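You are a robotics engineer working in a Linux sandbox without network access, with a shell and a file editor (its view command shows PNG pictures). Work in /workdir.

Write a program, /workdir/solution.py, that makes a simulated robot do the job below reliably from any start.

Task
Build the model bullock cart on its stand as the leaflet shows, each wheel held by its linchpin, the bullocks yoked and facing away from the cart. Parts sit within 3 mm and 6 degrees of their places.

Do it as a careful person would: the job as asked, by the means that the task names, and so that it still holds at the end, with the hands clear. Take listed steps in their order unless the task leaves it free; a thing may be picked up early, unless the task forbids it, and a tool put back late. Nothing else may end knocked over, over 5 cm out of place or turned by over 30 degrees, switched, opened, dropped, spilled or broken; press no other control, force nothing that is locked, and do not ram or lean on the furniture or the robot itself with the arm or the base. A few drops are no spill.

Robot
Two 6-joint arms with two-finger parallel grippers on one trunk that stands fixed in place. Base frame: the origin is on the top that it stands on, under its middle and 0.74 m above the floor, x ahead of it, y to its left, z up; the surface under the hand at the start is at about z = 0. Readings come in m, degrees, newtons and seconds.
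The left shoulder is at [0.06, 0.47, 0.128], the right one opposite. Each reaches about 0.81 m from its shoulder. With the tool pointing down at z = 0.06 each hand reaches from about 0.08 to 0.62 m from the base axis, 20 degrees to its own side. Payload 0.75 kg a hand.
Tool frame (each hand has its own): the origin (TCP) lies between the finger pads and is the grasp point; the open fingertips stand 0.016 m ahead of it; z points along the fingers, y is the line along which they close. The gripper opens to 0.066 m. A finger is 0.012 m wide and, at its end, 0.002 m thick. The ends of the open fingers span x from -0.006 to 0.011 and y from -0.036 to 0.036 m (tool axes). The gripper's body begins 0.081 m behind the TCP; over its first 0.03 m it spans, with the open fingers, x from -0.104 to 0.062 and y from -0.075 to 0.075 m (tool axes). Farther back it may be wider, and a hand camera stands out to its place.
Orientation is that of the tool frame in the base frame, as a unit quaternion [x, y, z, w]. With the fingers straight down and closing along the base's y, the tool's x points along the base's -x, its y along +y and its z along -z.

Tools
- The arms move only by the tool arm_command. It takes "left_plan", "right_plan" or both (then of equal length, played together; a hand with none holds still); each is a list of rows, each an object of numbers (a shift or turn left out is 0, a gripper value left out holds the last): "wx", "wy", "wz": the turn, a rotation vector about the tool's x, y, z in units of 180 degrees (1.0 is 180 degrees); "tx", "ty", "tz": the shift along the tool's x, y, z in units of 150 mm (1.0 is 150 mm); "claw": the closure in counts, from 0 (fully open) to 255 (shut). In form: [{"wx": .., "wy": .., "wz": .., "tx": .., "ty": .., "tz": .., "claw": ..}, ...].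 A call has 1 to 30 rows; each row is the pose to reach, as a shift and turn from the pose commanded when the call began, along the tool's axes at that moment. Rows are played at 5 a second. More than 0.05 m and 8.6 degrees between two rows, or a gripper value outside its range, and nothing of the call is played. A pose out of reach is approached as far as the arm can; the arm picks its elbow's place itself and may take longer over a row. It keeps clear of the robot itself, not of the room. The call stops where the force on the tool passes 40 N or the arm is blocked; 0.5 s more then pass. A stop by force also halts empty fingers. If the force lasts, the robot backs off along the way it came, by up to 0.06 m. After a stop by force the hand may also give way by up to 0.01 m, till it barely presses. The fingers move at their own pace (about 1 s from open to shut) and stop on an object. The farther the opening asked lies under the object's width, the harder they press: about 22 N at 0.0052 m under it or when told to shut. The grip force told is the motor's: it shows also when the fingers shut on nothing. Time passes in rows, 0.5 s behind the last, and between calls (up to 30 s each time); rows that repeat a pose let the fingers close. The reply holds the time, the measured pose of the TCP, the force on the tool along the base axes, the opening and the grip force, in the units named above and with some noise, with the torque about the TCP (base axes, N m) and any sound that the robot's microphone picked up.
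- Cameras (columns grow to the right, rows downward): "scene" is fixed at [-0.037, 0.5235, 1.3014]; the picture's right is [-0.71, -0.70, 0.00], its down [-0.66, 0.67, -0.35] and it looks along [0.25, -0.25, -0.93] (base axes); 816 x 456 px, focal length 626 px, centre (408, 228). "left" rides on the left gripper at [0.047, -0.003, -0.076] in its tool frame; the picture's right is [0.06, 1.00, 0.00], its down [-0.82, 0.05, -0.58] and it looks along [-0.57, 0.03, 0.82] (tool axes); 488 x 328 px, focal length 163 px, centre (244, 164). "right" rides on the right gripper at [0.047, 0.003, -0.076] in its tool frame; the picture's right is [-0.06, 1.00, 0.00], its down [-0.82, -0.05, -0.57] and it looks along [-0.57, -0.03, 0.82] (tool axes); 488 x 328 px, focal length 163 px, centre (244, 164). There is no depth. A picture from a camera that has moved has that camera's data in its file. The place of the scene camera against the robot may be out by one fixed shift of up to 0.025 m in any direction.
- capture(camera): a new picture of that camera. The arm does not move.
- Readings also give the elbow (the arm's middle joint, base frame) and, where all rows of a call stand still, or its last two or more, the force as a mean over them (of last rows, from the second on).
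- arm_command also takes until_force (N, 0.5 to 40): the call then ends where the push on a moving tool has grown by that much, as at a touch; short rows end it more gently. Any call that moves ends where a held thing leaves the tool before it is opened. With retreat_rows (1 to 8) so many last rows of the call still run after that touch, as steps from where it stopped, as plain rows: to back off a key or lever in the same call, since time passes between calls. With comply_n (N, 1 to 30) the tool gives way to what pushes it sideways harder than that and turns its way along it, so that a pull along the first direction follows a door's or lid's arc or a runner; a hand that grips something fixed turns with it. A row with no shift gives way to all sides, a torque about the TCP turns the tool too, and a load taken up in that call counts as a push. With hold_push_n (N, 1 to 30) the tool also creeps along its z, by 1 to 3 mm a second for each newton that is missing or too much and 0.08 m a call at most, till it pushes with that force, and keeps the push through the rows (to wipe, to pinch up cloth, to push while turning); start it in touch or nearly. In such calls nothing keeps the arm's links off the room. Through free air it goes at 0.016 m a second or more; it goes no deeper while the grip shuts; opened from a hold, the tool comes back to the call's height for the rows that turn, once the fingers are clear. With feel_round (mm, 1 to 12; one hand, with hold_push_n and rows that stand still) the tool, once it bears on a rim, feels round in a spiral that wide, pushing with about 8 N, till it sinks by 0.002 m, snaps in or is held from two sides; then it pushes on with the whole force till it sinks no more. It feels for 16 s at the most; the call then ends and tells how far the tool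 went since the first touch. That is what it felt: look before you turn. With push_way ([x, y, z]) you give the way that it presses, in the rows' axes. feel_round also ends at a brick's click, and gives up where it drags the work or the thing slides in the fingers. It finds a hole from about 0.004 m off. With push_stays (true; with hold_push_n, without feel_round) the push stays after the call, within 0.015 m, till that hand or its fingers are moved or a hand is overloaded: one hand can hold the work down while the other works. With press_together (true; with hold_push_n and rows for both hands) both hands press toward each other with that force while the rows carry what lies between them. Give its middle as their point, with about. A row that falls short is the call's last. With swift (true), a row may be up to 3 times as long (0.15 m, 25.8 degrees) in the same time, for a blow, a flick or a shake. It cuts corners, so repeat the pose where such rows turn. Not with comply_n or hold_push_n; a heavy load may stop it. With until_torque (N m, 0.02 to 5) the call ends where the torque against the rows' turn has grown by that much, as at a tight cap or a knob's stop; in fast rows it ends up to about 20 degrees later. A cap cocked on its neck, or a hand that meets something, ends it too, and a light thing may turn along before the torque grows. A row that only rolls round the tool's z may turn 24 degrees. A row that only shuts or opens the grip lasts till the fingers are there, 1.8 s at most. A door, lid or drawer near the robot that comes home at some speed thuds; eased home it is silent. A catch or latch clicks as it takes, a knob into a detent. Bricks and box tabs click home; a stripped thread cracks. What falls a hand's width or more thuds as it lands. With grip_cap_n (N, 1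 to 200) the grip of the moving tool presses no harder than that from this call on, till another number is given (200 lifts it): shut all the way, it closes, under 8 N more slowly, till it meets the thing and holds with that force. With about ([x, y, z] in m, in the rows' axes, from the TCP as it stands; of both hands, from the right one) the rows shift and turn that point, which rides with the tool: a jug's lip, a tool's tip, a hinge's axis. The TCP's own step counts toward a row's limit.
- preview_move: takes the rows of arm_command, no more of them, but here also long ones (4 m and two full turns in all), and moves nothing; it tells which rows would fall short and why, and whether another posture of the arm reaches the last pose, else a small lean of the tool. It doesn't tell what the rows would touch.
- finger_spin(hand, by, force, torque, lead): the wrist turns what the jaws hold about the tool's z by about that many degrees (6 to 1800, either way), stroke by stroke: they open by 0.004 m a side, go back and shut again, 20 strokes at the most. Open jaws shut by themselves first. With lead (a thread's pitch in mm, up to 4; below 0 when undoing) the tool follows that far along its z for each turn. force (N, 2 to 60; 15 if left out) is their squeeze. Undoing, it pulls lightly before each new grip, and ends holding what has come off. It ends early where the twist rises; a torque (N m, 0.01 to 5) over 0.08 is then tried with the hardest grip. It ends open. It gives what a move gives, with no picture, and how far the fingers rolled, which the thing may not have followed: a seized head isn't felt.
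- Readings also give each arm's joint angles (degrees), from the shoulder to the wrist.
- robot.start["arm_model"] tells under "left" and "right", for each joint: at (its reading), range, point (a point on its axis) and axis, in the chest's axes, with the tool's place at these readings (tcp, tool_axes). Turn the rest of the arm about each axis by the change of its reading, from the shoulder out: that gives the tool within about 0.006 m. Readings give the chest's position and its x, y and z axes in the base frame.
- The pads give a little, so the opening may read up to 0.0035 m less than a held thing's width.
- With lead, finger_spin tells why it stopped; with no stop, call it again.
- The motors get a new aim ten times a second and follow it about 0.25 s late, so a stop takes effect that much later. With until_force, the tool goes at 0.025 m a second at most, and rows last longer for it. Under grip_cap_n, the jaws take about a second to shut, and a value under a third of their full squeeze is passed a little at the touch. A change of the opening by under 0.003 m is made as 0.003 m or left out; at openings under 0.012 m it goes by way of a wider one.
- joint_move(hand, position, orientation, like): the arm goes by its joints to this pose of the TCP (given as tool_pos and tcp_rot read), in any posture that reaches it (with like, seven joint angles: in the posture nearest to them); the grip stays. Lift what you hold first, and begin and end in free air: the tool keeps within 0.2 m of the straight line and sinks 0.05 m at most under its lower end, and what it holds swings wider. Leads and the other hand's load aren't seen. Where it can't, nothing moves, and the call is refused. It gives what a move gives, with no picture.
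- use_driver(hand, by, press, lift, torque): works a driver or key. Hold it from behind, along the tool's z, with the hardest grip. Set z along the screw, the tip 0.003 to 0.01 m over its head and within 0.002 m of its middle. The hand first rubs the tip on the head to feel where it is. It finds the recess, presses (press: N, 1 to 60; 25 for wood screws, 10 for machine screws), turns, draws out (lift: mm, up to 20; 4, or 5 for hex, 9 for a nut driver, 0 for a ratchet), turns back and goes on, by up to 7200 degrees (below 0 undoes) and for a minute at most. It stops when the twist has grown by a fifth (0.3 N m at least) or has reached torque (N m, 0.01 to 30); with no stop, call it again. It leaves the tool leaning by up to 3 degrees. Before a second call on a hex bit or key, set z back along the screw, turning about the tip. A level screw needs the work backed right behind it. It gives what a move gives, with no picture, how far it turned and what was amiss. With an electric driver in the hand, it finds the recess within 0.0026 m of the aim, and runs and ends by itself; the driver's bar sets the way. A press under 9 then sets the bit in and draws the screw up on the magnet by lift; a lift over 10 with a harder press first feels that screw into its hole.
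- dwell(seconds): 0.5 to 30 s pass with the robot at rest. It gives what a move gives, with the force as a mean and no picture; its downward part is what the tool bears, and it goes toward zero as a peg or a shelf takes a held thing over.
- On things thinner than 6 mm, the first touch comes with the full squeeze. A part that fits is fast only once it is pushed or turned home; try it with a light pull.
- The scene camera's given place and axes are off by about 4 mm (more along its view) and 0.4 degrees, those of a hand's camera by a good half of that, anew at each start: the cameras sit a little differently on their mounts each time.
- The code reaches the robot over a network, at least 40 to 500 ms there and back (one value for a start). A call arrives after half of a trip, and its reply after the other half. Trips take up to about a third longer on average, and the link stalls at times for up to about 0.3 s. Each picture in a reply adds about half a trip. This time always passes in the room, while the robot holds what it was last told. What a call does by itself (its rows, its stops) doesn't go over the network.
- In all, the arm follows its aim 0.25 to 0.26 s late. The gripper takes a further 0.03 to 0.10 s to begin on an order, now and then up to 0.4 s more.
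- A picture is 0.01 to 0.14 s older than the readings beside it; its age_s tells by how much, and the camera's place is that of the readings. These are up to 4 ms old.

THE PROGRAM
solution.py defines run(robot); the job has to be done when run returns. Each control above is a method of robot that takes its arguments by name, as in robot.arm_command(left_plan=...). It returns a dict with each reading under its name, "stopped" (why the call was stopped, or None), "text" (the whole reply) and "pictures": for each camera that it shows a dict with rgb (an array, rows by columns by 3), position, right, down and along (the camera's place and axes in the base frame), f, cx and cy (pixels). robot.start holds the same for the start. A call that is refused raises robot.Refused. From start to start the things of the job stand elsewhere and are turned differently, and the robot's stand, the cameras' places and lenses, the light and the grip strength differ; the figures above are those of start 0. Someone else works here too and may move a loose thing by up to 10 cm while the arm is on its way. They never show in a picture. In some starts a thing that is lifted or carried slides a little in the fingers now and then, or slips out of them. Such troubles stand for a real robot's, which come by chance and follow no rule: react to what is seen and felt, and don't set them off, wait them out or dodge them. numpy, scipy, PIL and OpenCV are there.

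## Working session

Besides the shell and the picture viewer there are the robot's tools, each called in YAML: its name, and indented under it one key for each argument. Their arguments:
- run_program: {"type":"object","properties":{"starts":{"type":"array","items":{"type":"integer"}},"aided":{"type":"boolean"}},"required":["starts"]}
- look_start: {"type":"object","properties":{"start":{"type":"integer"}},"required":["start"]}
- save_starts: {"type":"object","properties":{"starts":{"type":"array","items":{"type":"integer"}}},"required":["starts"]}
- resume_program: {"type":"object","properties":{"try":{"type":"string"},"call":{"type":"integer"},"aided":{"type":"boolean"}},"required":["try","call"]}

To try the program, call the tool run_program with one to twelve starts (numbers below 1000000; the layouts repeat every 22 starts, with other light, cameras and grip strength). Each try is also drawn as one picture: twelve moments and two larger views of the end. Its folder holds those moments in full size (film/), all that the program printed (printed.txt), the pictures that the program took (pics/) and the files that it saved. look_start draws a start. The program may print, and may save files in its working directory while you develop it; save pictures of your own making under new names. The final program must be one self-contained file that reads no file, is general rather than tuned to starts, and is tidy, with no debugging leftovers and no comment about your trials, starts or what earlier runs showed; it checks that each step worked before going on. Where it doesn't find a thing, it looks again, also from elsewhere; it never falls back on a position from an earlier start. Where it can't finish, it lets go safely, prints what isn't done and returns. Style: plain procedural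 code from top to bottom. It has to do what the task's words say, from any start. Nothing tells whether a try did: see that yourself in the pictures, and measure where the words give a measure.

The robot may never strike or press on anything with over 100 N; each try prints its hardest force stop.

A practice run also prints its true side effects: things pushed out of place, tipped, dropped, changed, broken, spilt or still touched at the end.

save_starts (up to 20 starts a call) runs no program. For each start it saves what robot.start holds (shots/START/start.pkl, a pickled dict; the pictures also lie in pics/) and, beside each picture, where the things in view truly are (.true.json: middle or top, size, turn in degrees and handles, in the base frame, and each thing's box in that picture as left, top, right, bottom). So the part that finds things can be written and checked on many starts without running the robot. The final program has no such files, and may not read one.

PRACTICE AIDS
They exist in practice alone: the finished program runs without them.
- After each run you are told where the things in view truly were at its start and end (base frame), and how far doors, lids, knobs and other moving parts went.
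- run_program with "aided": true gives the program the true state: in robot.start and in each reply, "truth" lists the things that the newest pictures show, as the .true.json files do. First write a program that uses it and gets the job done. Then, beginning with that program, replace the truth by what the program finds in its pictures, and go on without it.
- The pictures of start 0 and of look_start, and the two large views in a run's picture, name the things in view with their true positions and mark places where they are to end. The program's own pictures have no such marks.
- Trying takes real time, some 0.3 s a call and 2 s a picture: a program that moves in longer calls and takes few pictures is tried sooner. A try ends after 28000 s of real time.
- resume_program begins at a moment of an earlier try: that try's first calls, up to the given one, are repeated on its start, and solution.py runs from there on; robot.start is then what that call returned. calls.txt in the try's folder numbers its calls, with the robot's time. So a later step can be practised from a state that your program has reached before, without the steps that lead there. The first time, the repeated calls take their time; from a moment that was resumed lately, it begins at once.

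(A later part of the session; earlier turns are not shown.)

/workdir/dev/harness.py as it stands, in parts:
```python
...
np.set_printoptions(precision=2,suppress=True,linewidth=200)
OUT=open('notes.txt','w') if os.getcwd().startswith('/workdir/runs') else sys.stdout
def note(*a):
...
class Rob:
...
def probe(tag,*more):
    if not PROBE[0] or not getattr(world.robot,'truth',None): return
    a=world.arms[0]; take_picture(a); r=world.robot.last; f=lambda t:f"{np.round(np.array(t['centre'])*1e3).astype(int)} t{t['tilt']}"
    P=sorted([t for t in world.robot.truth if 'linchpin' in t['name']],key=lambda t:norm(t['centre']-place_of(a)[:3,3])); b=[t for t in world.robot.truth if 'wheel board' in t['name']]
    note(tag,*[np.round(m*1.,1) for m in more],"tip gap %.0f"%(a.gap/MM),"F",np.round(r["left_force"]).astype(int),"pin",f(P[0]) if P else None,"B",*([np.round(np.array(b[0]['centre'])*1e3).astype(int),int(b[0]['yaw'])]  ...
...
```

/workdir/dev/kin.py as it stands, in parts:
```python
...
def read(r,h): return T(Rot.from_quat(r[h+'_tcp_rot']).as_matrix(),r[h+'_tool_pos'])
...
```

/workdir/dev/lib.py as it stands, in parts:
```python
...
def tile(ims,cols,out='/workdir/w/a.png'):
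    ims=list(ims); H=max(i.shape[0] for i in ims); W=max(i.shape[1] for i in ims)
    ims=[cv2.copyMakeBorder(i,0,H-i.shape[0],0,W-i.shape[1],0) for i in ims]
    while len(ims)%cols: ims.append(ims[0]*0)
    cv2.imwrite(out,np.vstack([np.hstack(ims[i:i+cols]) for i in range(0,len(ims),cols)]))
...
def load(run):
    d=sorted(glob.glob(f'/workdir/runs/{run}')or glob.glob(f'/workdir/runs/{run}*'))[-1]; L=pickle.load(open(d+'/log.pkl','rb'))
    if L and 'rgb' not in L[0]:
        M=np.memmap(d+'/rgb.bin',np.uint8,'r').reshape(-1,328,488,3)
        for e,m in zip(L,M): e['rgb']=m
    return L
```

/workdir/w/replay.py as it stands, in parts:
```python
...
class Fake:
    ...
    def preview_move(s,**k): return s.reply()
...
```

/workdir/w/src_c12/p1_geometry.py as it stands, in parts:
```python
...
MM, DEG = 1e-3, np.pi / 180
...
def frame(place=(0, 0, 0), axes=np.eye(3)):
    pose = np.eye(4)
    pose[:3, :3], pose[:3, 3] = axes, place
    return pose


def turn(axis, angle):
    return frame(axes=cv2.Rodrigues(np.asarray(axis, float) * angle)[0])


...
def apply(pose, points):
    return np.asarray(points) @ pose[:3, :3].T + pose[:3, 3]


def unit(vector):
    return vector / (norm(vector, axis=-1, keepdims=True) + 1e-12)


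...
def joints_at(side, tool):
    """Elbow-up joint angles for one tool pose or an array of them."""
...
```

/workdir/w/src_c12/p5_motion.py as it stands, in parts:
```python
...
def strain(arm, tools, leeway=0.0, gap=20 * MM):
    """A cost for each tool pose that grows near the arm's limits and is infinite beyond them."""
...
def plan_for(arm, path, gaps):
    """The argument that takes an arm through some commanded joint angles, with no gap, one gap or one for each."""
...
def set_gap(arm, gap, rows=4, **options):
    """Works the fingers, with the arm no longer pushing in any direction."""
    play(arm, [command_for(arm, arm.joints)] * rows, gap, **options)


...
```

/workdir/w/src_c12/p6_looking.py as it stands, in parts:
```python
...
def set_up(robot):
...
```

```bash
cd /workdir; cat w/ko3.py | head -50; cat w/ko5.py | head -50; python3 -c "
import pickle;d=pickle.load(open('w/ko3.pkl','rb'));print(type(d),len(d),d[0] if isinstance(d,list) else '')" | cut -c1-400; sed -n 1,5p src/p1_geometry.py; grep -n -A22 "^def joints_at" src/p1_geometry.py
```

```text
import sys; sys.path.insert(0,'/workdir/dev')
from harness import *
from scipy.optimize import minimize
D=[(o[0],g,0,o[3]) for f,g in(('036',.066),('037',.02)) for o in pickle.load(open(f'runs/{f}_start0/probe.pkl','rb')) if 'joint' not in o[3]]
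ok=np.array(['every row' in o[3] for o in D]); T=np.array([tool_at('left',o[0]) for o in D]); gap=np.array([o[1] for o in D])/MM
R=T[:,:3,:3]; t=(T[:,:3,3]-(.06,.47,0))/MM; q=np.array([o[0] for o in D]); y=2*ok-1
K,F=6,3
def margins(p):
    H=p[:4*K].reshape(K,4); b=p[4*K:]
    out=[]
    for s in(1,-1):
        h=np.tile(H[:,:3],(len(D),1,1)); h[:,:F,1]+=gap[:,None]/2; h[...,1]*=s
        w=h@R.swapaxes(1,2)+t[:,None]
        r=np.hypot(w[...,0]-b[0],w[...,1])
        out.append(np.hypot(r-b[3],w[...,2]-np.clip(w[...,2],b[1],b[2]))-H[:,3]-90+b[3])
    return np.hstack(out)
def loss(p,tau):
    m=margins(p); mm=m.min(1); sm=mm-tau*np.log(np.exp(-(m-mm[:,None])/tau).sum(1))
    return np.logaddexp(0,-y*sm/tau).mean()
for seed in range(int(sys.argv[1]),int(sys.argv[1])+3):
    ch=np.random.default_rng(seed)
    H=np.array([(3,3,0,20),(3,12,-35,30),(3,15,-55,30),(0,55,-88,15),(-80,0,-100,10),(40,0,-92,10)],float)+ch.normal(size=(K,4))*5
    p=np.r_[H.ravel(),0,20,70,10]
    for tau in(3,1.):
        p=minimize(loss,p,args=(tau,),method='L-BFGS-B',options=dict(maxiter=80)).x
    m=margins(p); e=(m.min(1)>0)!=ok
    print('err',e.mean(),'worst',np.sort(m.min(1)[e])[[0,3,10,20,-20,-10,-4,-1]]); print(p[:4*K].reshape(K,4).round(0),p[4*K:].round(0)); print(np.bincount(m.argmin(1)[abs(m.min(1))<6]%K,minlength=K))
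    pickle.dump((p,m,ok),open('w/ko3.pkl','wb'))
az=np.degrees(np.arctan2(t[:,1],t[:,0])); mm=m.min(1)
for lo in range(-60,70,15):
    i=(az>=lo)&(az<lo+15); th=np.arange(-15,15,.5); print(lo,th[np.argmin([((mm[i]>x)!=ok[i]).sum() for x in th])],min([((mm[i]>x)!=ok[i]).mean() for x in th]).round(3))
import sys,re; sys.path.insert(0,'/workdir/dev')
from harness import *
from scipy.optimize import minimize
D=[(o[0],g,0,o[3]) for f,g in(('036',.066),('037',.02)) for o in pickle.load(open(f'runs/{f}_start0/probe.pkl','rb')) if 'joint' not in o[3] and 'REF' not in o[3]]
D=[o for o in D if 'every row' in o[3] or o[3].startswith('left hand would fall short: row 3 (')]
ok=np.array(['every row' in o[3] for o in D]); T=np.array([tool_at('left',o[0]) for o in D]); gap=np.array([o[1] for o in D])/MM
sh=np.array([float((re.findall(r'short by (\S+) m',o[3])+[0])[0]) for o in D]); print(len(D),np.unique(sh,return_counts=True))
R=T[:,:3,:3]; t=(T[:,:3,3]-(.06,.47,0))/MM; q=np.array([o[0] for o in D]); y=2*ok-1
def margins(p,K):
    H=p[:4*K].reshape(K,4); b=p[4*K:]; out=[]
    for s in(1,-1):
        h=np.tile(H[:,:3],(len(D),1,1)); h[:,:,1]+=gap[:,None]/2; h[...,1]*=s
        w=h@R.swapaxes(1,2)+t[:,None]
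        out.append(np.hypot(w[...,0]-b[0],w[...,1]-b[2])+b[1]*w[...,2]/100-H[:,3])
    return np.hstack(out)
def loss(p,K): return np.logaddexp(0,-y*margins(p,K).min(1)/2.5).mean()
for K,H in ((1,[(3,25,-45,130)]),(2,[(-15,25,-45,130),(15,25,-45,130)]),(3,[(-15,25,-45,130),(15,25,-45,130),(3,2,10,115)])):
    p=minimize(loss,np.r_[np.ravel(H),0,0,0],args=(K,),method='L-BFGS-B').x; m=margins(p,K).min(1); e=(m>0)!=ok
    print(K,p.round(0),'err %.3f'%e.mean(),np.percentile(m[e],[1,10,25,75,90,99]))
i=(m>8)&~ok; print(i.sum(),(m>8).sum()); print(np.c_[t[i],R[i][:,:,2],R[i][:,:,0],q[i]/DEG,gap[i],sh[i]*1e3][:25].round(1))
<class 'tuple'> 3 
import itertools
from contextlib import suppress
from functools import lru_cache
from operator import attrgetter, itemgetter
from types import SimpleNamespace
93:def joints_at(side, tool):
94-    """Elbow-up joint angles for one tool pose or an array of them."""
95-    tx, ty, tz, place = (tool[..., :3, k] for k in range(4))
96-    wrist = place - HAND_LENGTH * tz - SHOULDER[side]
97-    far, upper = norm(wrist, axis=-1), norm(UPPER_ARM)
98-    rise = np.arcsin(wrist[..., 2] / far)
99-    at_shoulder = np.arccos(np.clip((upper**2 + far**2 - FOREARM**2) / (2 * upper * far), -1, 1))
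100-    at_wrist = np.arccos(np.clip((FOREARM**2 + far**2 - upper**2) / (2 * FOREARM * far), -1, 1))
101-    waist, pitch = np.arctan2(wrist[..., 1], wrist[..., 0]), at_wrist - rise
102-    shoulder = np.arctan2(UPPER_ARM[2], UPPER_ARM[0]) - rise - at_shoulder
103-    along = np.stack([np.cos(waist) * np.cos(pitch), np.sin(waist) * np.cos(pitch), -np.sin(pitch)], -1)
104-    across = np.stack([-np.sin(waist), np.cos(waist), 0 * waist], -1)
105-    roll = np.arctan2((across * tz).sum(-1), (np.cross(across, along) * tz).sum(-1))
106-    bend = np.arccos(np.clip((along * tz).sum(-1), -1, 1))
107-    spin = np.arctan2((along * ty).sum(-1), -(along * tx).sum(-1))
108-    return np.stack([waist, shoulder, pitch - shoulder, roll, bend, spin], -1)
109-
110-
111-# ---------------------------------------------------------------- convex solids
112-# A solid is given, in millimetres, as a stack of rings with equally many corners.
113-
114-
115-def box(x0, x1, y0, y1, z0, z1):
```

```bash
cd /workdir; export OMP_NUM_THREADS=1; python3 - <<'E'
import pickle,collections
D=pickle.load(open('runs/037_start0/probe.pkl','rb'))
print(len(D)); seen=set()
for o in D:
    k=o[3][:45]
    if k not in seen: seen.add(k); print(o[3][:400])
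E
grep -E "^\[[0-9]+\] plan (left|right) linchpin" runs/097_*/notes.txt | sed 's/notes.txt//; s/runs.097_//' | awk '{print $1,$3,$7,$(NF-5),$(NF-4),$(NF-3)}' | head -50 | tr '\n' ';'; head -1 runs/037_start0/calls.txt; tail -1 runs/037_start0/calls.txt
```

```text
1714
left hand would fall short: row 3 (row 3: the arm would meet the robot's body; short by 0.005 m and 0.0 degrees; no clear posture reaches the last pose from here; it does with the tool turned by [-5.0, 13.0, -6.0] degrees about the base axes)
every row is in reach
left hand would fall short: row 2, 3 (row 2: the arm would meet the robot's body; short by 0.013 m and 3.0 degrees; no clear posture reaches the last pose from here)
start44/:[141] left 11.50 89 2.53 0;start44/:[204] right 11.50 73 8.08 1;start45/:[269] left 11.50 100 6.18 1;start45/:[408] right 37.00 9.97 1 [-0.02;start46/:[150] left 11.50 100 6.18 1;start46/:[227] right 37.00 7 12.50 2;start48/:[169] left 37.00 27 11.66 2;start48/:[201] left 37.00 22 12.89 2;start48/:[349] right 5.50 13.58 2 [-0.01;start48/:[392] right 11.50 6.99 1 [;start49/:[200] left 37.00 29 11.96 2;start49/:[218] left 37.00 13.79 2 [;start49/:[341] right 37.00 3 13.52 2;start49/:[365] right 37.00 2 14.01 2;start50/:[146] left 5.50 1 [ 0.01;start50/:[269] right 37.00 15.13 2 [-0.;start50/:[287] right 37.00 2 [ 0.01;start51/:[141] left 11.50 6.83 1 [;start51/:[215] right 11.50 87 2.34 0;start61/:[154] left 11.50 100 4.65 1;start61/:[474] right 11.50 4.73 1 [;start74/:[132] left 11.50 85 2.36 0;start74/:[597] right 37.00 2 [ 0.05;start80/:[253] left 11.50 94 6.42 1;start80/:[298] right 11.50 4.61 1 [;start87/:[2083] left 37.00 19 12.15 2;1 0.9 s joint_move
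1718 436.8 s preview_move
```

```bash
cd /workdir; cat > solution.py <<'E'
import sys,re; sys.path.insert(0,'/workdir/dev')
from harness import *
def spare(T,gap):
    k=apply(T,np.outer(SIDES, Y * (gap / 2 + 3 * MM)) - 36 * MM * Z); return (norm(k[:,:2]-SHOULDER['left'][:2],axis=1)+.18*k[:,2]).min()-.151
def run(robot):
    set_up(Rob(robot)); a=world.arms[0]; ch=np.random.default_rng(0); out=[]; t0=time.time()
    for gap in (0,.02,.047):
        set_gap(a,gap,6); n=0; t1=time.time()
        while n<170 and time.time()-t1<170:
            az=ch.uniform(-55,55)*DEG; o=np.array([np.cos(az),np.sin(az),0])
            z=ch.choice([ch.uniform(.002,.012),ch.uniform(.01,.07)])
            T=frame(SHOULDER['left']*(1,1,0)+o*.13+z*Z)@turn(Z,az)@turn(Y,ch.uniform(-10,60)*DEG)@turn(X,ch.uniform(-35,35)*DEG)@turn(Z,ch.uniform(-180,180)*DEG)@turn(Y,np.pi)@frame(-TIP*MM)
            for _ in range(3): T=frame(-o*spare(T,gap))@T
            ds=np.arange(40,-14,-3)*MM; Ts=np.array([frame(o*d)@T for d in ds])
            if np.isinf(strain(a,Ts)).any(): continue
            Q=[joints_at('left',t) for t in Ts]; far=joints_at('left',frame(o*.09+.03*Z)@T)
            path=list(np.linspace(a.command,far,5)[1:])+Q+[far]
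            try: txt=robot.preview_move(**plan_for(a,path,None))['text']
            except robot.Refused as e: txt='REF '+str(e)
            out.append((Ts,gap,ds,txt)); n+=1
        print(gap,n,time.time()-t1)
    pickle.dump(out,open('probe.pkl','wb')); print(out[0][3][:300])
E
```

```text
(no output)
```

run_program:
  starts: [0]
  aided: true

```text
start 0: the program ran to its end; ended at 141 s after 515 calls; force stops 0; side effects: none; picture: runs/100_start0/film.png
truly, at the start (base frame, m): cart stand middle [0.328, 0.199, 0.04], turned -86.0 degrees; cart wheel middle [0.405, 0.525, 0.044], turned 0.0 degrees; brass linchpin middle [0.191, 0.578, 0.006], turned 168.0 degrees; cart side rail middle [0.416, -0.087, 0.026], turned -91.0 degrees; cart wheel middle [0.405, 0.45, 0.044], turned 0.0 degrees; brass linchpin middle [0.265, 0.47, 0.023], turned -90.0 degrees; cart side rail middle [0.415, -0.142, 0.026], turned -91.0 degrees; white toy bullock middle [0.394, 0.37, 0.047], turned -90.0 degrees; black toy bullock middle [0.417, -0.027, 0.047], turned -91.0 degrees; cart bed middle [0.354, 0.04, 0.035], turned -91.0 degrees; cart yoke middle [0.266, -0.088, 0.027], turned -91.0 degrees; cart body board middle [0.347, -0.04, 0.011], turned -91.0 degrees; cart leaflet middle [0.607, 0.179, 0.133], turned -91.0 degrees; green cloth middle [0.388, -0.278, 0.024], its own corners [[0.387, -0.268, 0.001], [0.304, -0.326, 0.002], [0.439, -0.246, 0.033], [0.515, -0.295, 0.001]], 17% lying open; cart wheel board middle [0.345, 0.45, 0.007], turned -90.0 degrees; yellow plug middle [0.259, -0.392, 0.02], turned -90.0 degrees
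truly, at the end (base frame, m): cart stand middle [0.328, 0.199, 0.04], turned -86.0 degrees; cart wheel middle [0.405, 0.525, 0.044], turned 0.0 degrees; brass linchpin middle [0.191, 0.578, 0.006], turned 168.0 degrees; cart side rail middle [0.416, -0.087, 0.026], turned -91.0 degrees; cart wheel middle [0.405, 0.45, 0.044], turned 0.0 degrees; brass linchpin middle [0.265, 0.47, 0.023], turned -90.0 degrees; cart side rail middle [0.415, -0.142, 0.026], turned -91.0 degrees; white toy bullock middle [0.394, 0.37, 0.047], turned -90.0 degrees; black toy bullock middle [0.417, -0.027, 0.047], turned -91.0 degrees; cart bed middle [0.354, 0.04, 0.035], turned -91.0 degrees; cart yoke middle [0.266, -0.088, 0.027], turned -91.0 degrees; cart body board middle [0.347, -0.04, 0.011], turned -91.0 degrees; cart leaflet middle [0.607, 0.179, 0.133], turned -91.0 degrees; green cloth middle [0.388, -0.278, 0.024], its own corners [[0.387, -0.268, 0.001], [0.304, -0.326, 0.002], [0.439, -0.246, 0.033], [0.515, -0.295, 0.001]], 17% lying open; cart wheel board middle [0.345, 0.45, 0.007], turned -90.0 degrees; yellow plug middle [0.259, -0.392, 0.02], turned -90.0 degrees
0 170 40.60001254081726
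0.02 170 40.504032135009766
0.047 170 39.00401306152344
left hand would fall short: row 21, 22 (row 21: the arm would meet the robot's body; short by 0.006 m and 0.0 degrees; another posture of the arm reaches the last pose)
```

```bash
cd /workdir; export OMP_NUM_THREADS=1; cat > w/ko6.py <<'E'
import sys,re; sys.path.insert(0,'/workdir/dev')
from harness import *
from scipy.optimize import least_squares
D=pickle.load(open('runs/100_start0/probe.pkl','rb')); R=[]; import collections; C=collections.Counter()
for Ts,gap,ds,txt in D:
    m=re.search(r'row (\d+): ([^;]*);',txt)
    if not m: C['none '+txt[:12]]+=1; R.append((Ts[-1],gap,-1,ds[-1])); continue
    k=int(m.group(1))-5; C[m.group(2)]+=1
    if 'body' not in m.group(2): continue
    if k<=0: R.append((Ts[0],gap,1,ds[0])); C['first']+=1
    elif k<len(ds): T=Ts[k].copy(); T[:3,3]=(Ts[k][:3,3]+Ts[k-1][:3,3])/2; R.append((T,gap,0,ds[k]+.0015))
print(C)
T=np.array([r[0] for r in R]); gap=np.array([r[1] for r in R])/MM; kind=np.array([r[2] for r in R]); d=np.array([r[3] for r in R])/MM
pickle.dump((T,gap,kind,d),open('w/ko6.pkl','wb'))
tip=(T[:,:3,:3]@TIP+T[:,:3,3]/MM)-(60,470,0); az=np.degrees(np.arctan2(tip[:,1],tip[:,0])); o=unit(tip*(1,1,0)); tilt=np.degrees(np.arcsin(-(T[:,:3,2]*o).sum(1)))
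for g in (0,20,47):
  for lo in (-10,10,25,40):
    i=(gap==g)&(tilt>lo)&(tilt<=(10,25,40,70)[(-10,10,25,40).index(lo)]); print(g,lo,i.sum(),np.percentile(d[i],[5,25,50,75,95]),'tip r',np.percentile(norm(tip[i,:2],axis=1),[0,25,50,75]).round())
for lo in range(-60,60,15):
    i=(az>=lo)&(az<lo+15); print('az',lo,np.percentile(d[i],[10,50,90]))
E
python3 w/ko6.py
```

```text
Counter({"the arm would meet the robot's body": 465, 'joint 6 at its end (1 is at the shoulder)': 34, 'first': 17, 'none every row is': 11})
0 -10 35 [-9.5 -2.   2.5 11.5 40. ] tip r [119. 135. 142. 158.]
0 10 46 [-9.5 -3.5 -0.5  2.5  5.5] tip r [109. 118. 121. 128.]
0 25 43 [-6.5 -3.5 -0.5  5.5 14.2] tip r [101. 111. 114. 117.]
0 40 38 [-11.    -3.5   -0.5   10.75  20.5 ] tip r [ 93. 102. 107. 113.]
20 -10 48 [-6.5  -0.5   2.5   9.25 37.37] tip r [121. 140. 152. 157.]
20 10 45 [-9.5 -6.5 -0.5  2.5  7.9] tip r [112. 124. 128. 131.]
20 25 31 [-9.5 -5.  -3.5  4.  14.5] tip r [107. 116. 119. 122.]
20 40 30 [-8.15  0.25  5.5  11.5  20.5 ] tip r [101. 107. 113. 117.]
47 -10 45 [-10.1  -3.5   2.5   8.5  37.3] tip r [116. 144. 155. 164.]
47 10 37 [-7.4 -3.5 -0.5  2.5 38.8] tip r [117. 133. 142. 145.]
47 25 39 [-9.5 -0.5  5.5 13.  20.5] tip r [106. 120. 128. 134.]
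47 40 39 [-0.5  5.5  8.5 19.  23.5] tip r [105. 117. 123. 127.]
az -60 [-6.5 -0.5 14.5]
az -45 [-3.5  2.5 14.5]
az -30 [-6.5  2.5 14.5]
az -15 [-9.5 -3.5 11.5]
az 0 [-7.7 -0.5 14.5]
az 15 [-6.5  2.5 14.5]
az 30 [-3.5  5.5 23.5]
az 45 [-3.5  2.5 40. ]
```

```bash
cd /workdir; export OMP_NUM_THREADS=1; cat > w/ko7.py <<'E'
import sys,re; sys.path.insert(0,'/workdir/dev')
from harness import *
from scipy.optimize import least_squares
T,gap,kind,d=pickle.load(open('w/ko6.pkl','rb')); k=kind==0; T,gap,d=T[k],gap[k],d[k]
R=T[:,:3,:3]; t=T[:,:3,3]/MM-(60,470,0)
def marg(p,K,F):
    H=p[:4*K].reshape(K,4); b=p[4*K:]; out=[]
    for s in(1,-1):
        h=np.tile(H[:,:3],(len(T),1,1)); h[:,:F,1]+=gap[:,None]/2; h[...,1]*=s
        w=h@R.swapaxes(1,2)+t[:,None]; r=np.hypot(w[...,0]-b[0],w[...,1]-b[1]); z=w[...,2]
        out.append(r+b[2]*z/100+b[3]*((z-50)/50)**2-H[:,3])
    return np.minimum(*out)
ch=np.random.default_rng(0)
for K,F,H in ((1,1,[(0,3,-36,152)]),(2,2,[(0,3,-36,150),(3,0,0,120)]),(3,3,[(-12,3,-36,150),(15,3,-36,150),(3,0,0,120)]),(4,3,[(-12,3,-36,150),(15,3,-36,150),(3,0,0,120),(0,60,-90,130)]),(5,3,[(-12,3,-36,150),(15,3,-36,150),(3,0,0,120),(0,60,-90,130),(-80,0,-100,130)])):
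  best=None
  for rep in range(4):
    r=least_squares(lambda p:marg(p,K,F).min(1),np.r_[np.ravel(H)+ch.normal(size=4*K)*5*(rep>0),0,0,18,0],loss='soft_l1',f_scale=2,max_nfev=60)
    if best is None or r.cost<best.cost: best=r
  m=marg(best.x,K,F); print(K,best.x[:4*K].reshape(K,4).round(0).tolist(),best.x[4*K:].round(0),np.percentile(m.min(1),[2,10,25,75,90,98]).round(1),np.bincount(m.argmin(1)))
e=m.min(1); tip=(R@TIP+t); az=np.degrees(np.arctan2(tip[:,1],tip[:,0]))
import matplotlib; matplotlib.use('Agg'); import matplotlib.pyplot as P
E
sed -i '$d' w/ko7.py; cat >> w/ko7.py <<'E'
for lo in range(-60,60,10):
    i=(az>=lo)&(az<lo+10); print('az',lo,np.percentile(e[i],[10,50,90]).round(1),end='; ')
E
python3 w/ko7.py
```

```text
1 [[1.0, 0.0, -28.0, 143.0]] [-10.   1. -11.  11.] [-9.2 -6.8 -3.9  4.7 10.1 24.2] [448]
2 [[-0.0, 2.0, -56.0, 149.0], [3.0, 0.0, 3.0, 126.0]] [ -9.   1. -13.  12.] [-8.5 -5.6 -2.8  2.6  4.7 15. ] [208 240]
3 [[-12.0, 11.0, -45.0, 133.0], [22.0, 22.0, -49.0, 122.0], [3.0, 0.0, 5.0, 125.0]] [-10.   1. -12.  13.] [-7.1 -4.5 -2.1  2.3  4.8 19.6] [ 98 111 239]
4 [[0.0, 3.0, -51.0, 146.0], [-2.0, 2.0, 2.0, 123.0], [9.0, 4.0, 10.0, 117.0], [-4.0, 0.0, -115.0, 177.0]] [-10.   1. -15.  13.] [-8.2 -5.2 -2.9  2.6  4.5  9.7] [199  99 127  23]
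5 [[-12.0, 10.0, -48.0, 135.0], [21.0, 20.0, -47.0, 123.0], [3.0, 0.0, 4.0, 126.0], [32.0, 62.0, -78.0, 93.0], [-44.0, 18.0, -126.0, 98.0]] [-10.   1. -12.  13.] [-7.2 -4.5 -2.3  2.4  4.6 19.9] [ 91 109 244   4]
az -60 [-3.4 -2.1  2.8]; az -50 [-3.6 -0.3  4. ]; az -40 [-0.9  2.   4.9]; az -30 [-4.6  0.7  3.8]; az -20 [-3.9  0.2  4.9]; az -10 [-5.8 -2.5  2.3]; az 0 [-7.5 -1.8  2.4]; az 10 [-3.5  0.3  4.6]; az 20 [-3.3  2.   4.9]; az 30 [-1.5  1.7  6.6]; az 40 [-3.2 -1.3  5.8]; az 50 [-6.4 -2.1  1.6]; 
```

```bash
cd /workdir; export OMP_NUM_THREADS=1; cat > w/ko8.py <<'E'
import sys,re; sys.path.insert(0,'/workdir/dev')
from harness import *
from scipy.optimize import least_squares
T,gap,kind,d=pickle.load(open('w/ko6.pkl','rb')); k=kind==0; T,gap,d=T[k],gap[k],d[k]
R=T[:,:3,:3]; t=T[:,:3,3]/MM-(60,470,0)
def marg(p,K,F):
    H=p[:4*K].reshape(K,4); B=p[4*K:].reshape(-1,4); out=[]
    for s in(1,-1):
        h=np.tile(H[:,:3],(len(T),1,1)); h[:,:F,1]+=gap[:,None]/2; h[...,1]*=s
        w=h@R.swapaxes(1,2)+t[:,None]
        out.append(norm(w[:,:,None]-B[:,:3],axis=-1)-H[:,3,None]-B[:,3])
    return np.minimum(*out)
ch=np.random.default_rng(int(sys.argv[1])); t0=time.time(); res=[]
while time.time()-t0<100:
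    K=F=3; H=np.array([(-10,10,-45,30),(18,15,-47,25),(3,0,3,20)])+ch.normal(size=(3,4))*3
    n=ch.integers(3,7); az=np.linspace(-50,50,n)*DEG+ch.normal(size=n)*.15; B=np.c_[45*np.cos(az),45*np.sin(az),ch.uniform(10,70,n),np.full(n,62)]
    p=np.r_[H.ravel(),B.ravel()]
    for tau in (2,.3):
        f=lambda p:np.r_[-tau*np.log(np.exp(-np.clip(marg(p,K,F),-40,60)/tau).sum((1,2))),.3*(p[3]-30)]
        r=least_squares(f,p,loss='cauchy',f_scale=2,max_nfev=25); p=r.x
    res.append((r.cost,p))
res.sort(key=lambda x:x[0]); print(len(res))
for c,p in res[:3]:
    m=marg(p,K,F); print(round(c),p[:4*K].reshape(K,4).round(0).tolist(),'\n  ',p[4*K:].reshape(-1,4).round(0).tolist(),np.percentile(m.min((1,2)),[2,10,25,75,90,98]).round(1),np.bincount(m.min(1).argmin(1)))
pickle.dump(res[0],open('w/ko8.pkl','wb'))
E
python3 w/ko8.py 0
```

```text
198
593 [[-17.0, 16.0, -45.0, 29.0], [20.0, 19.0, -45.0, 26.0], [3.0, -0.0, 5.0, 28.0]] 
   [[18.0, -16.0, 17.0, 40.0], [36.0, -25.0, 53.0, 54.0], [41.0, -27.0, 66.0, 50.0], [47.0, 28.0, 73.0, 44.0], [22.0, -4.0, 19.0, 44.0], [40.0, 24.0, 57.0, 53.0]] [-4.3 -2.3 -1.   1.3  2.9 20.4] [  0  87 117  61   0 183]
599 [[-16.0, 15.0, -45.0, 30.0], [20.0, 19.0, -45.0, 27.0], [2.0, 0.0, 5.0, 28.0]] 
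   [[36.0, -24.0, 58.0, 55.0], [-2.0, -14.0, 45.0, 81.0], [9.0, -14.0, 72.0, 75.0], [45.0, 27.0, 72.0, 45.0], [40.0, 24.0, 56.0, 52.0]] [-4.2 -2.3 -1.2  1.4  2.9 20.2] [196   7   8  68 169]
600 [[-17.0, 16.0, -44.0, 31.0], [18.0, 17.0, -45.0, 30.0], [3.0, 0.0, 6.0, 29.0]] 
   [[35.0, -24.0, 54.0, 53.0], [38.0, -25.0, 65.0, 51.0], [134.0, 127.0, -62.0, 1.0], [38.0, 23.0, 57.0, 53.0], [39.0, 24.0, 72.0, 50.0]] [-4.1 -2.3 -1.1  1.3  3.  20.1] [ 90 115   0 184  59]
```

```bash
cd /workdir; export OMP_NUM_THREADS=1; sed -n 14,92p src/p1_geometry.py; grep -n -B1 -A10 "^def set_joints" src/p4_filter.py; cat > w/ko9.py <<'E'
exec(open('/workdir/w/ko8.py').read().split('ch=np')[0])
T0,g0,k0,d0=pickle.load(open('w/ko6.pkl','rb'))
def full(p,K): return np.r_[p[:4*K],p[4*K:4*K+3],53,p[4*K],-p[4*K+1],p[4*K+2],53]
ch=np.random.default_rng(0); F=3
for K in (3,4,5):
  res=[]
  for rep in range(1 if K==3 else 40):
    H=np.array([(-17,16,-45,29),(20,19,-45,26),(3,0,5,28)]+[(ch.uniform(-90,50),ch.uniform(0,70),ch.uniform(-130,-70),ch.uniform(30,50)) for _ in range(K-3)])
    p=np.r_[H.ravel(),38,24,58]
    for tau,loss in ((2,'soft_l1'),(.3,'cauchy')):
        f=lambda p:-tau*np.log(np.exp(-np.clip(marg(full(p,K),K,F),-40,60)/tau).sum((1,2)))
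        r=least_squares(f,p,loss=loss,f_scale=2,max_nfev=25); p=r.x
    res.append((r.cost,p))
  c,p=min(res,key=lambda x:x[0]); m=marg(full(p,K),K,F); e=m.min((1,2))
  print(K,round(c),p[:4*K].reshape(K,4).round(1).tolist(),p[4*K:].round(1),np.percentile(e,[1,5,25,75,90,95,98]).round(1),np.bincount(m.min(2).argmin(1)))
i=e>6; q=joints_at('left',T[i]); print(np.c_[(R[i]@TIP+t[i]),q/DEG,e[i]].round()[:22])
E
python3 w/ko9.py
```

```text
class Record(SimpleNamespace):
    """Named values. A record equals only itself."""
    __eq__, __ne__, __hash__ = object.__eq__, object.__ne__, object.__hash__


# ---------------------------------------------------------------- poses

MM, DEG = 1e-3, np.pi / 180
X, Y, Z = np.eye(3)


def frame(place=(0, 0, 0), axes=np.eye(3)):
    pose = np.eye(4)
    pose[:3, :3], pose[:3, 3] = axes, place
    return pose


def turn(axis, angle):
    return frame(axes=cv2.Rodrigues(np.asarray(axis, float) * angle)[0])


def from_twist(twist):
    return frame(twist[:3], cv2.Rodrigues(np.array(twist[3:], float))[0])


def to_twist(pose):
    return np.r_[pose[:3, 3], Rotation.from_matrix(pose[:3, :3]).as_rotvec()]


def adjoint(pose):
    """Carries a twist from the pose's own axes into its parent's."""
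    out = np.kron(np.eye(2), pose[:3, :3])
    out[:3, 3:] = np.cross(pose[:3, 3], pose[:3, :3].T).T
    return out


def apply(pose, points):
    return np.asarray(points) @ pose[:3, :3].T + pose[:3, 3]


def unit(vector):
    return vector / (norm(vector, axis=-1, keepdims=True) + 1e-12)


def spread(mm, degrees):
    """The covariance of a twist with these standard deviations."""
    return np.diag(np.r_[np.broadcast_to(mm, 3) * MM, np.broadcast_to(degrees, 3) * DEG] ** 2)


# ---------------------------------------------------------------- arm kinematics

SHOULDER = {"left": np.array([0.06, 0.47, 0.128]), "right": np.array([0.06, -0.47, 0.128])}
UPPER_ARM, FOREARM, HAND_LENGTH = np.array([0.06, 0, 0.3]), 0.3, 0.1997
FLANGE = turn(Y, np.pi / 2)[:3, :3]


def linkage(side, q):
    """The tool's pose, and a point on and the direction of each joint's axis."""
    axes, directions = np.eye(3), []
    points = [SHOULDER[side]]
    links = (0 * X, UPPER_ARM, FOREARM * X, 0 * X, 0 * X, HAND_LENGTH * X)
    for angle, axis, link in zip(q, (Z, Y, Y, X, Y, X), links):
        directions.append(axes @ axis)
        axes = axes @ cv2.Rodrigues(axis * angle)[0]
        points.append(points[-1] + axes @ link)
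    return frame(points[-1], axes @ FLANGE), np.array(points[:-1]), np.array(directions)


def tool_at(side, q):
    return linkage(side, q)[0]


def jacobian(side, q):
    """The tool's twist, in its own axes, for a turn of each joint."""
    tool, points, directions = linkage(side, q)
    axes = tool[:3, :3]
    return np.hstack([np.cross(directions, tool[:3, 3] - points) @ axes, directions @ axes]).T


85-
86:def set_joints(arm, joints):
87-    """New readings. The part of their error that depends on the posture fades into a new one."""
88-    kept = np.exp(-abs(joints - arm.joints).sum() / 1.0 - 0.01)
89-    arm.joints, arm.pose = joints, from_twist(kept * to_twist(arm.pose))
90-    world.doubt[arm.slot] *= kept
91-    world.doubt[:, arm.slot] *= kept
92-    world.doubt[arm.slot, arm.slot] += (1 - kept**2) * WOBBLE
93-
94-
95-def take_fit(picture, body, fit):
96-    """Takes a fit into the filter, trusting it no further than the model and the lens allow."""
3 678 [[-16.7, 14.3, -49.6, 35.7], [19.9, 19.3, -45.9, 30.1], [2.5, 0.0, 3.2, 32.8]] [35.5 23.3 59.4] [-5.  -3.4 -1.3  1.9  3.5  5.5 19.1] [ 77 104 267]
4 582 [[-17.4, 16.5, -43.5, 32.4], [19.5, 18.1, -42.6, 30.3], [2.5, -0.0, 3.1, 33.8], [-16.1, 22.4, -358.5, 275.4]] [34.5 22.9 60. ] [-5.3 -3.4 -1.4  1.6  3.   4.   5.3] [ 72  93 259  24]
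5 578 [[-17.3, 16.5, -43.1, 31.4], [20.3, 18.7, -41.5, 28.2], [2.5, -0.0, 3.2, 32.8], [-14.7, 20.2, -365.0, 281.9], [45.9, 71.1, -227.6, 64.0]] [35.4 23.2 59.8] [-5.3 -3.4 -1.4  1.5  3.1  4.   5.4] [ 72  94 258  24]
[[ 102.  104.    3.   13.   -1.   58.   25.   65. -147.   13.]
 [  96.  107.    2.   29.  -14.   63.   16.   54.  -39.   10.]
 [ 131.  -11.    8.   30.   -2.   58.  -23.   67.   52.   12.]
 [ 118.  136.    8.   16.   -3.   57.   32.   62. -135.   21.]
 [ 130.  108.    9.   66.  -14.   63.  -27.   53.   78.   15.]
 [ 137.  123.   25.   66.    0.   48.  -22.   71.  111.   39.]
 [ 136.   99.   53.   66.   -7.   50.  -24.   77.   95.   26.]
 [ 170.   10.    2.   23.  -13.   62.  -21.   52.  138.    9.]]
```

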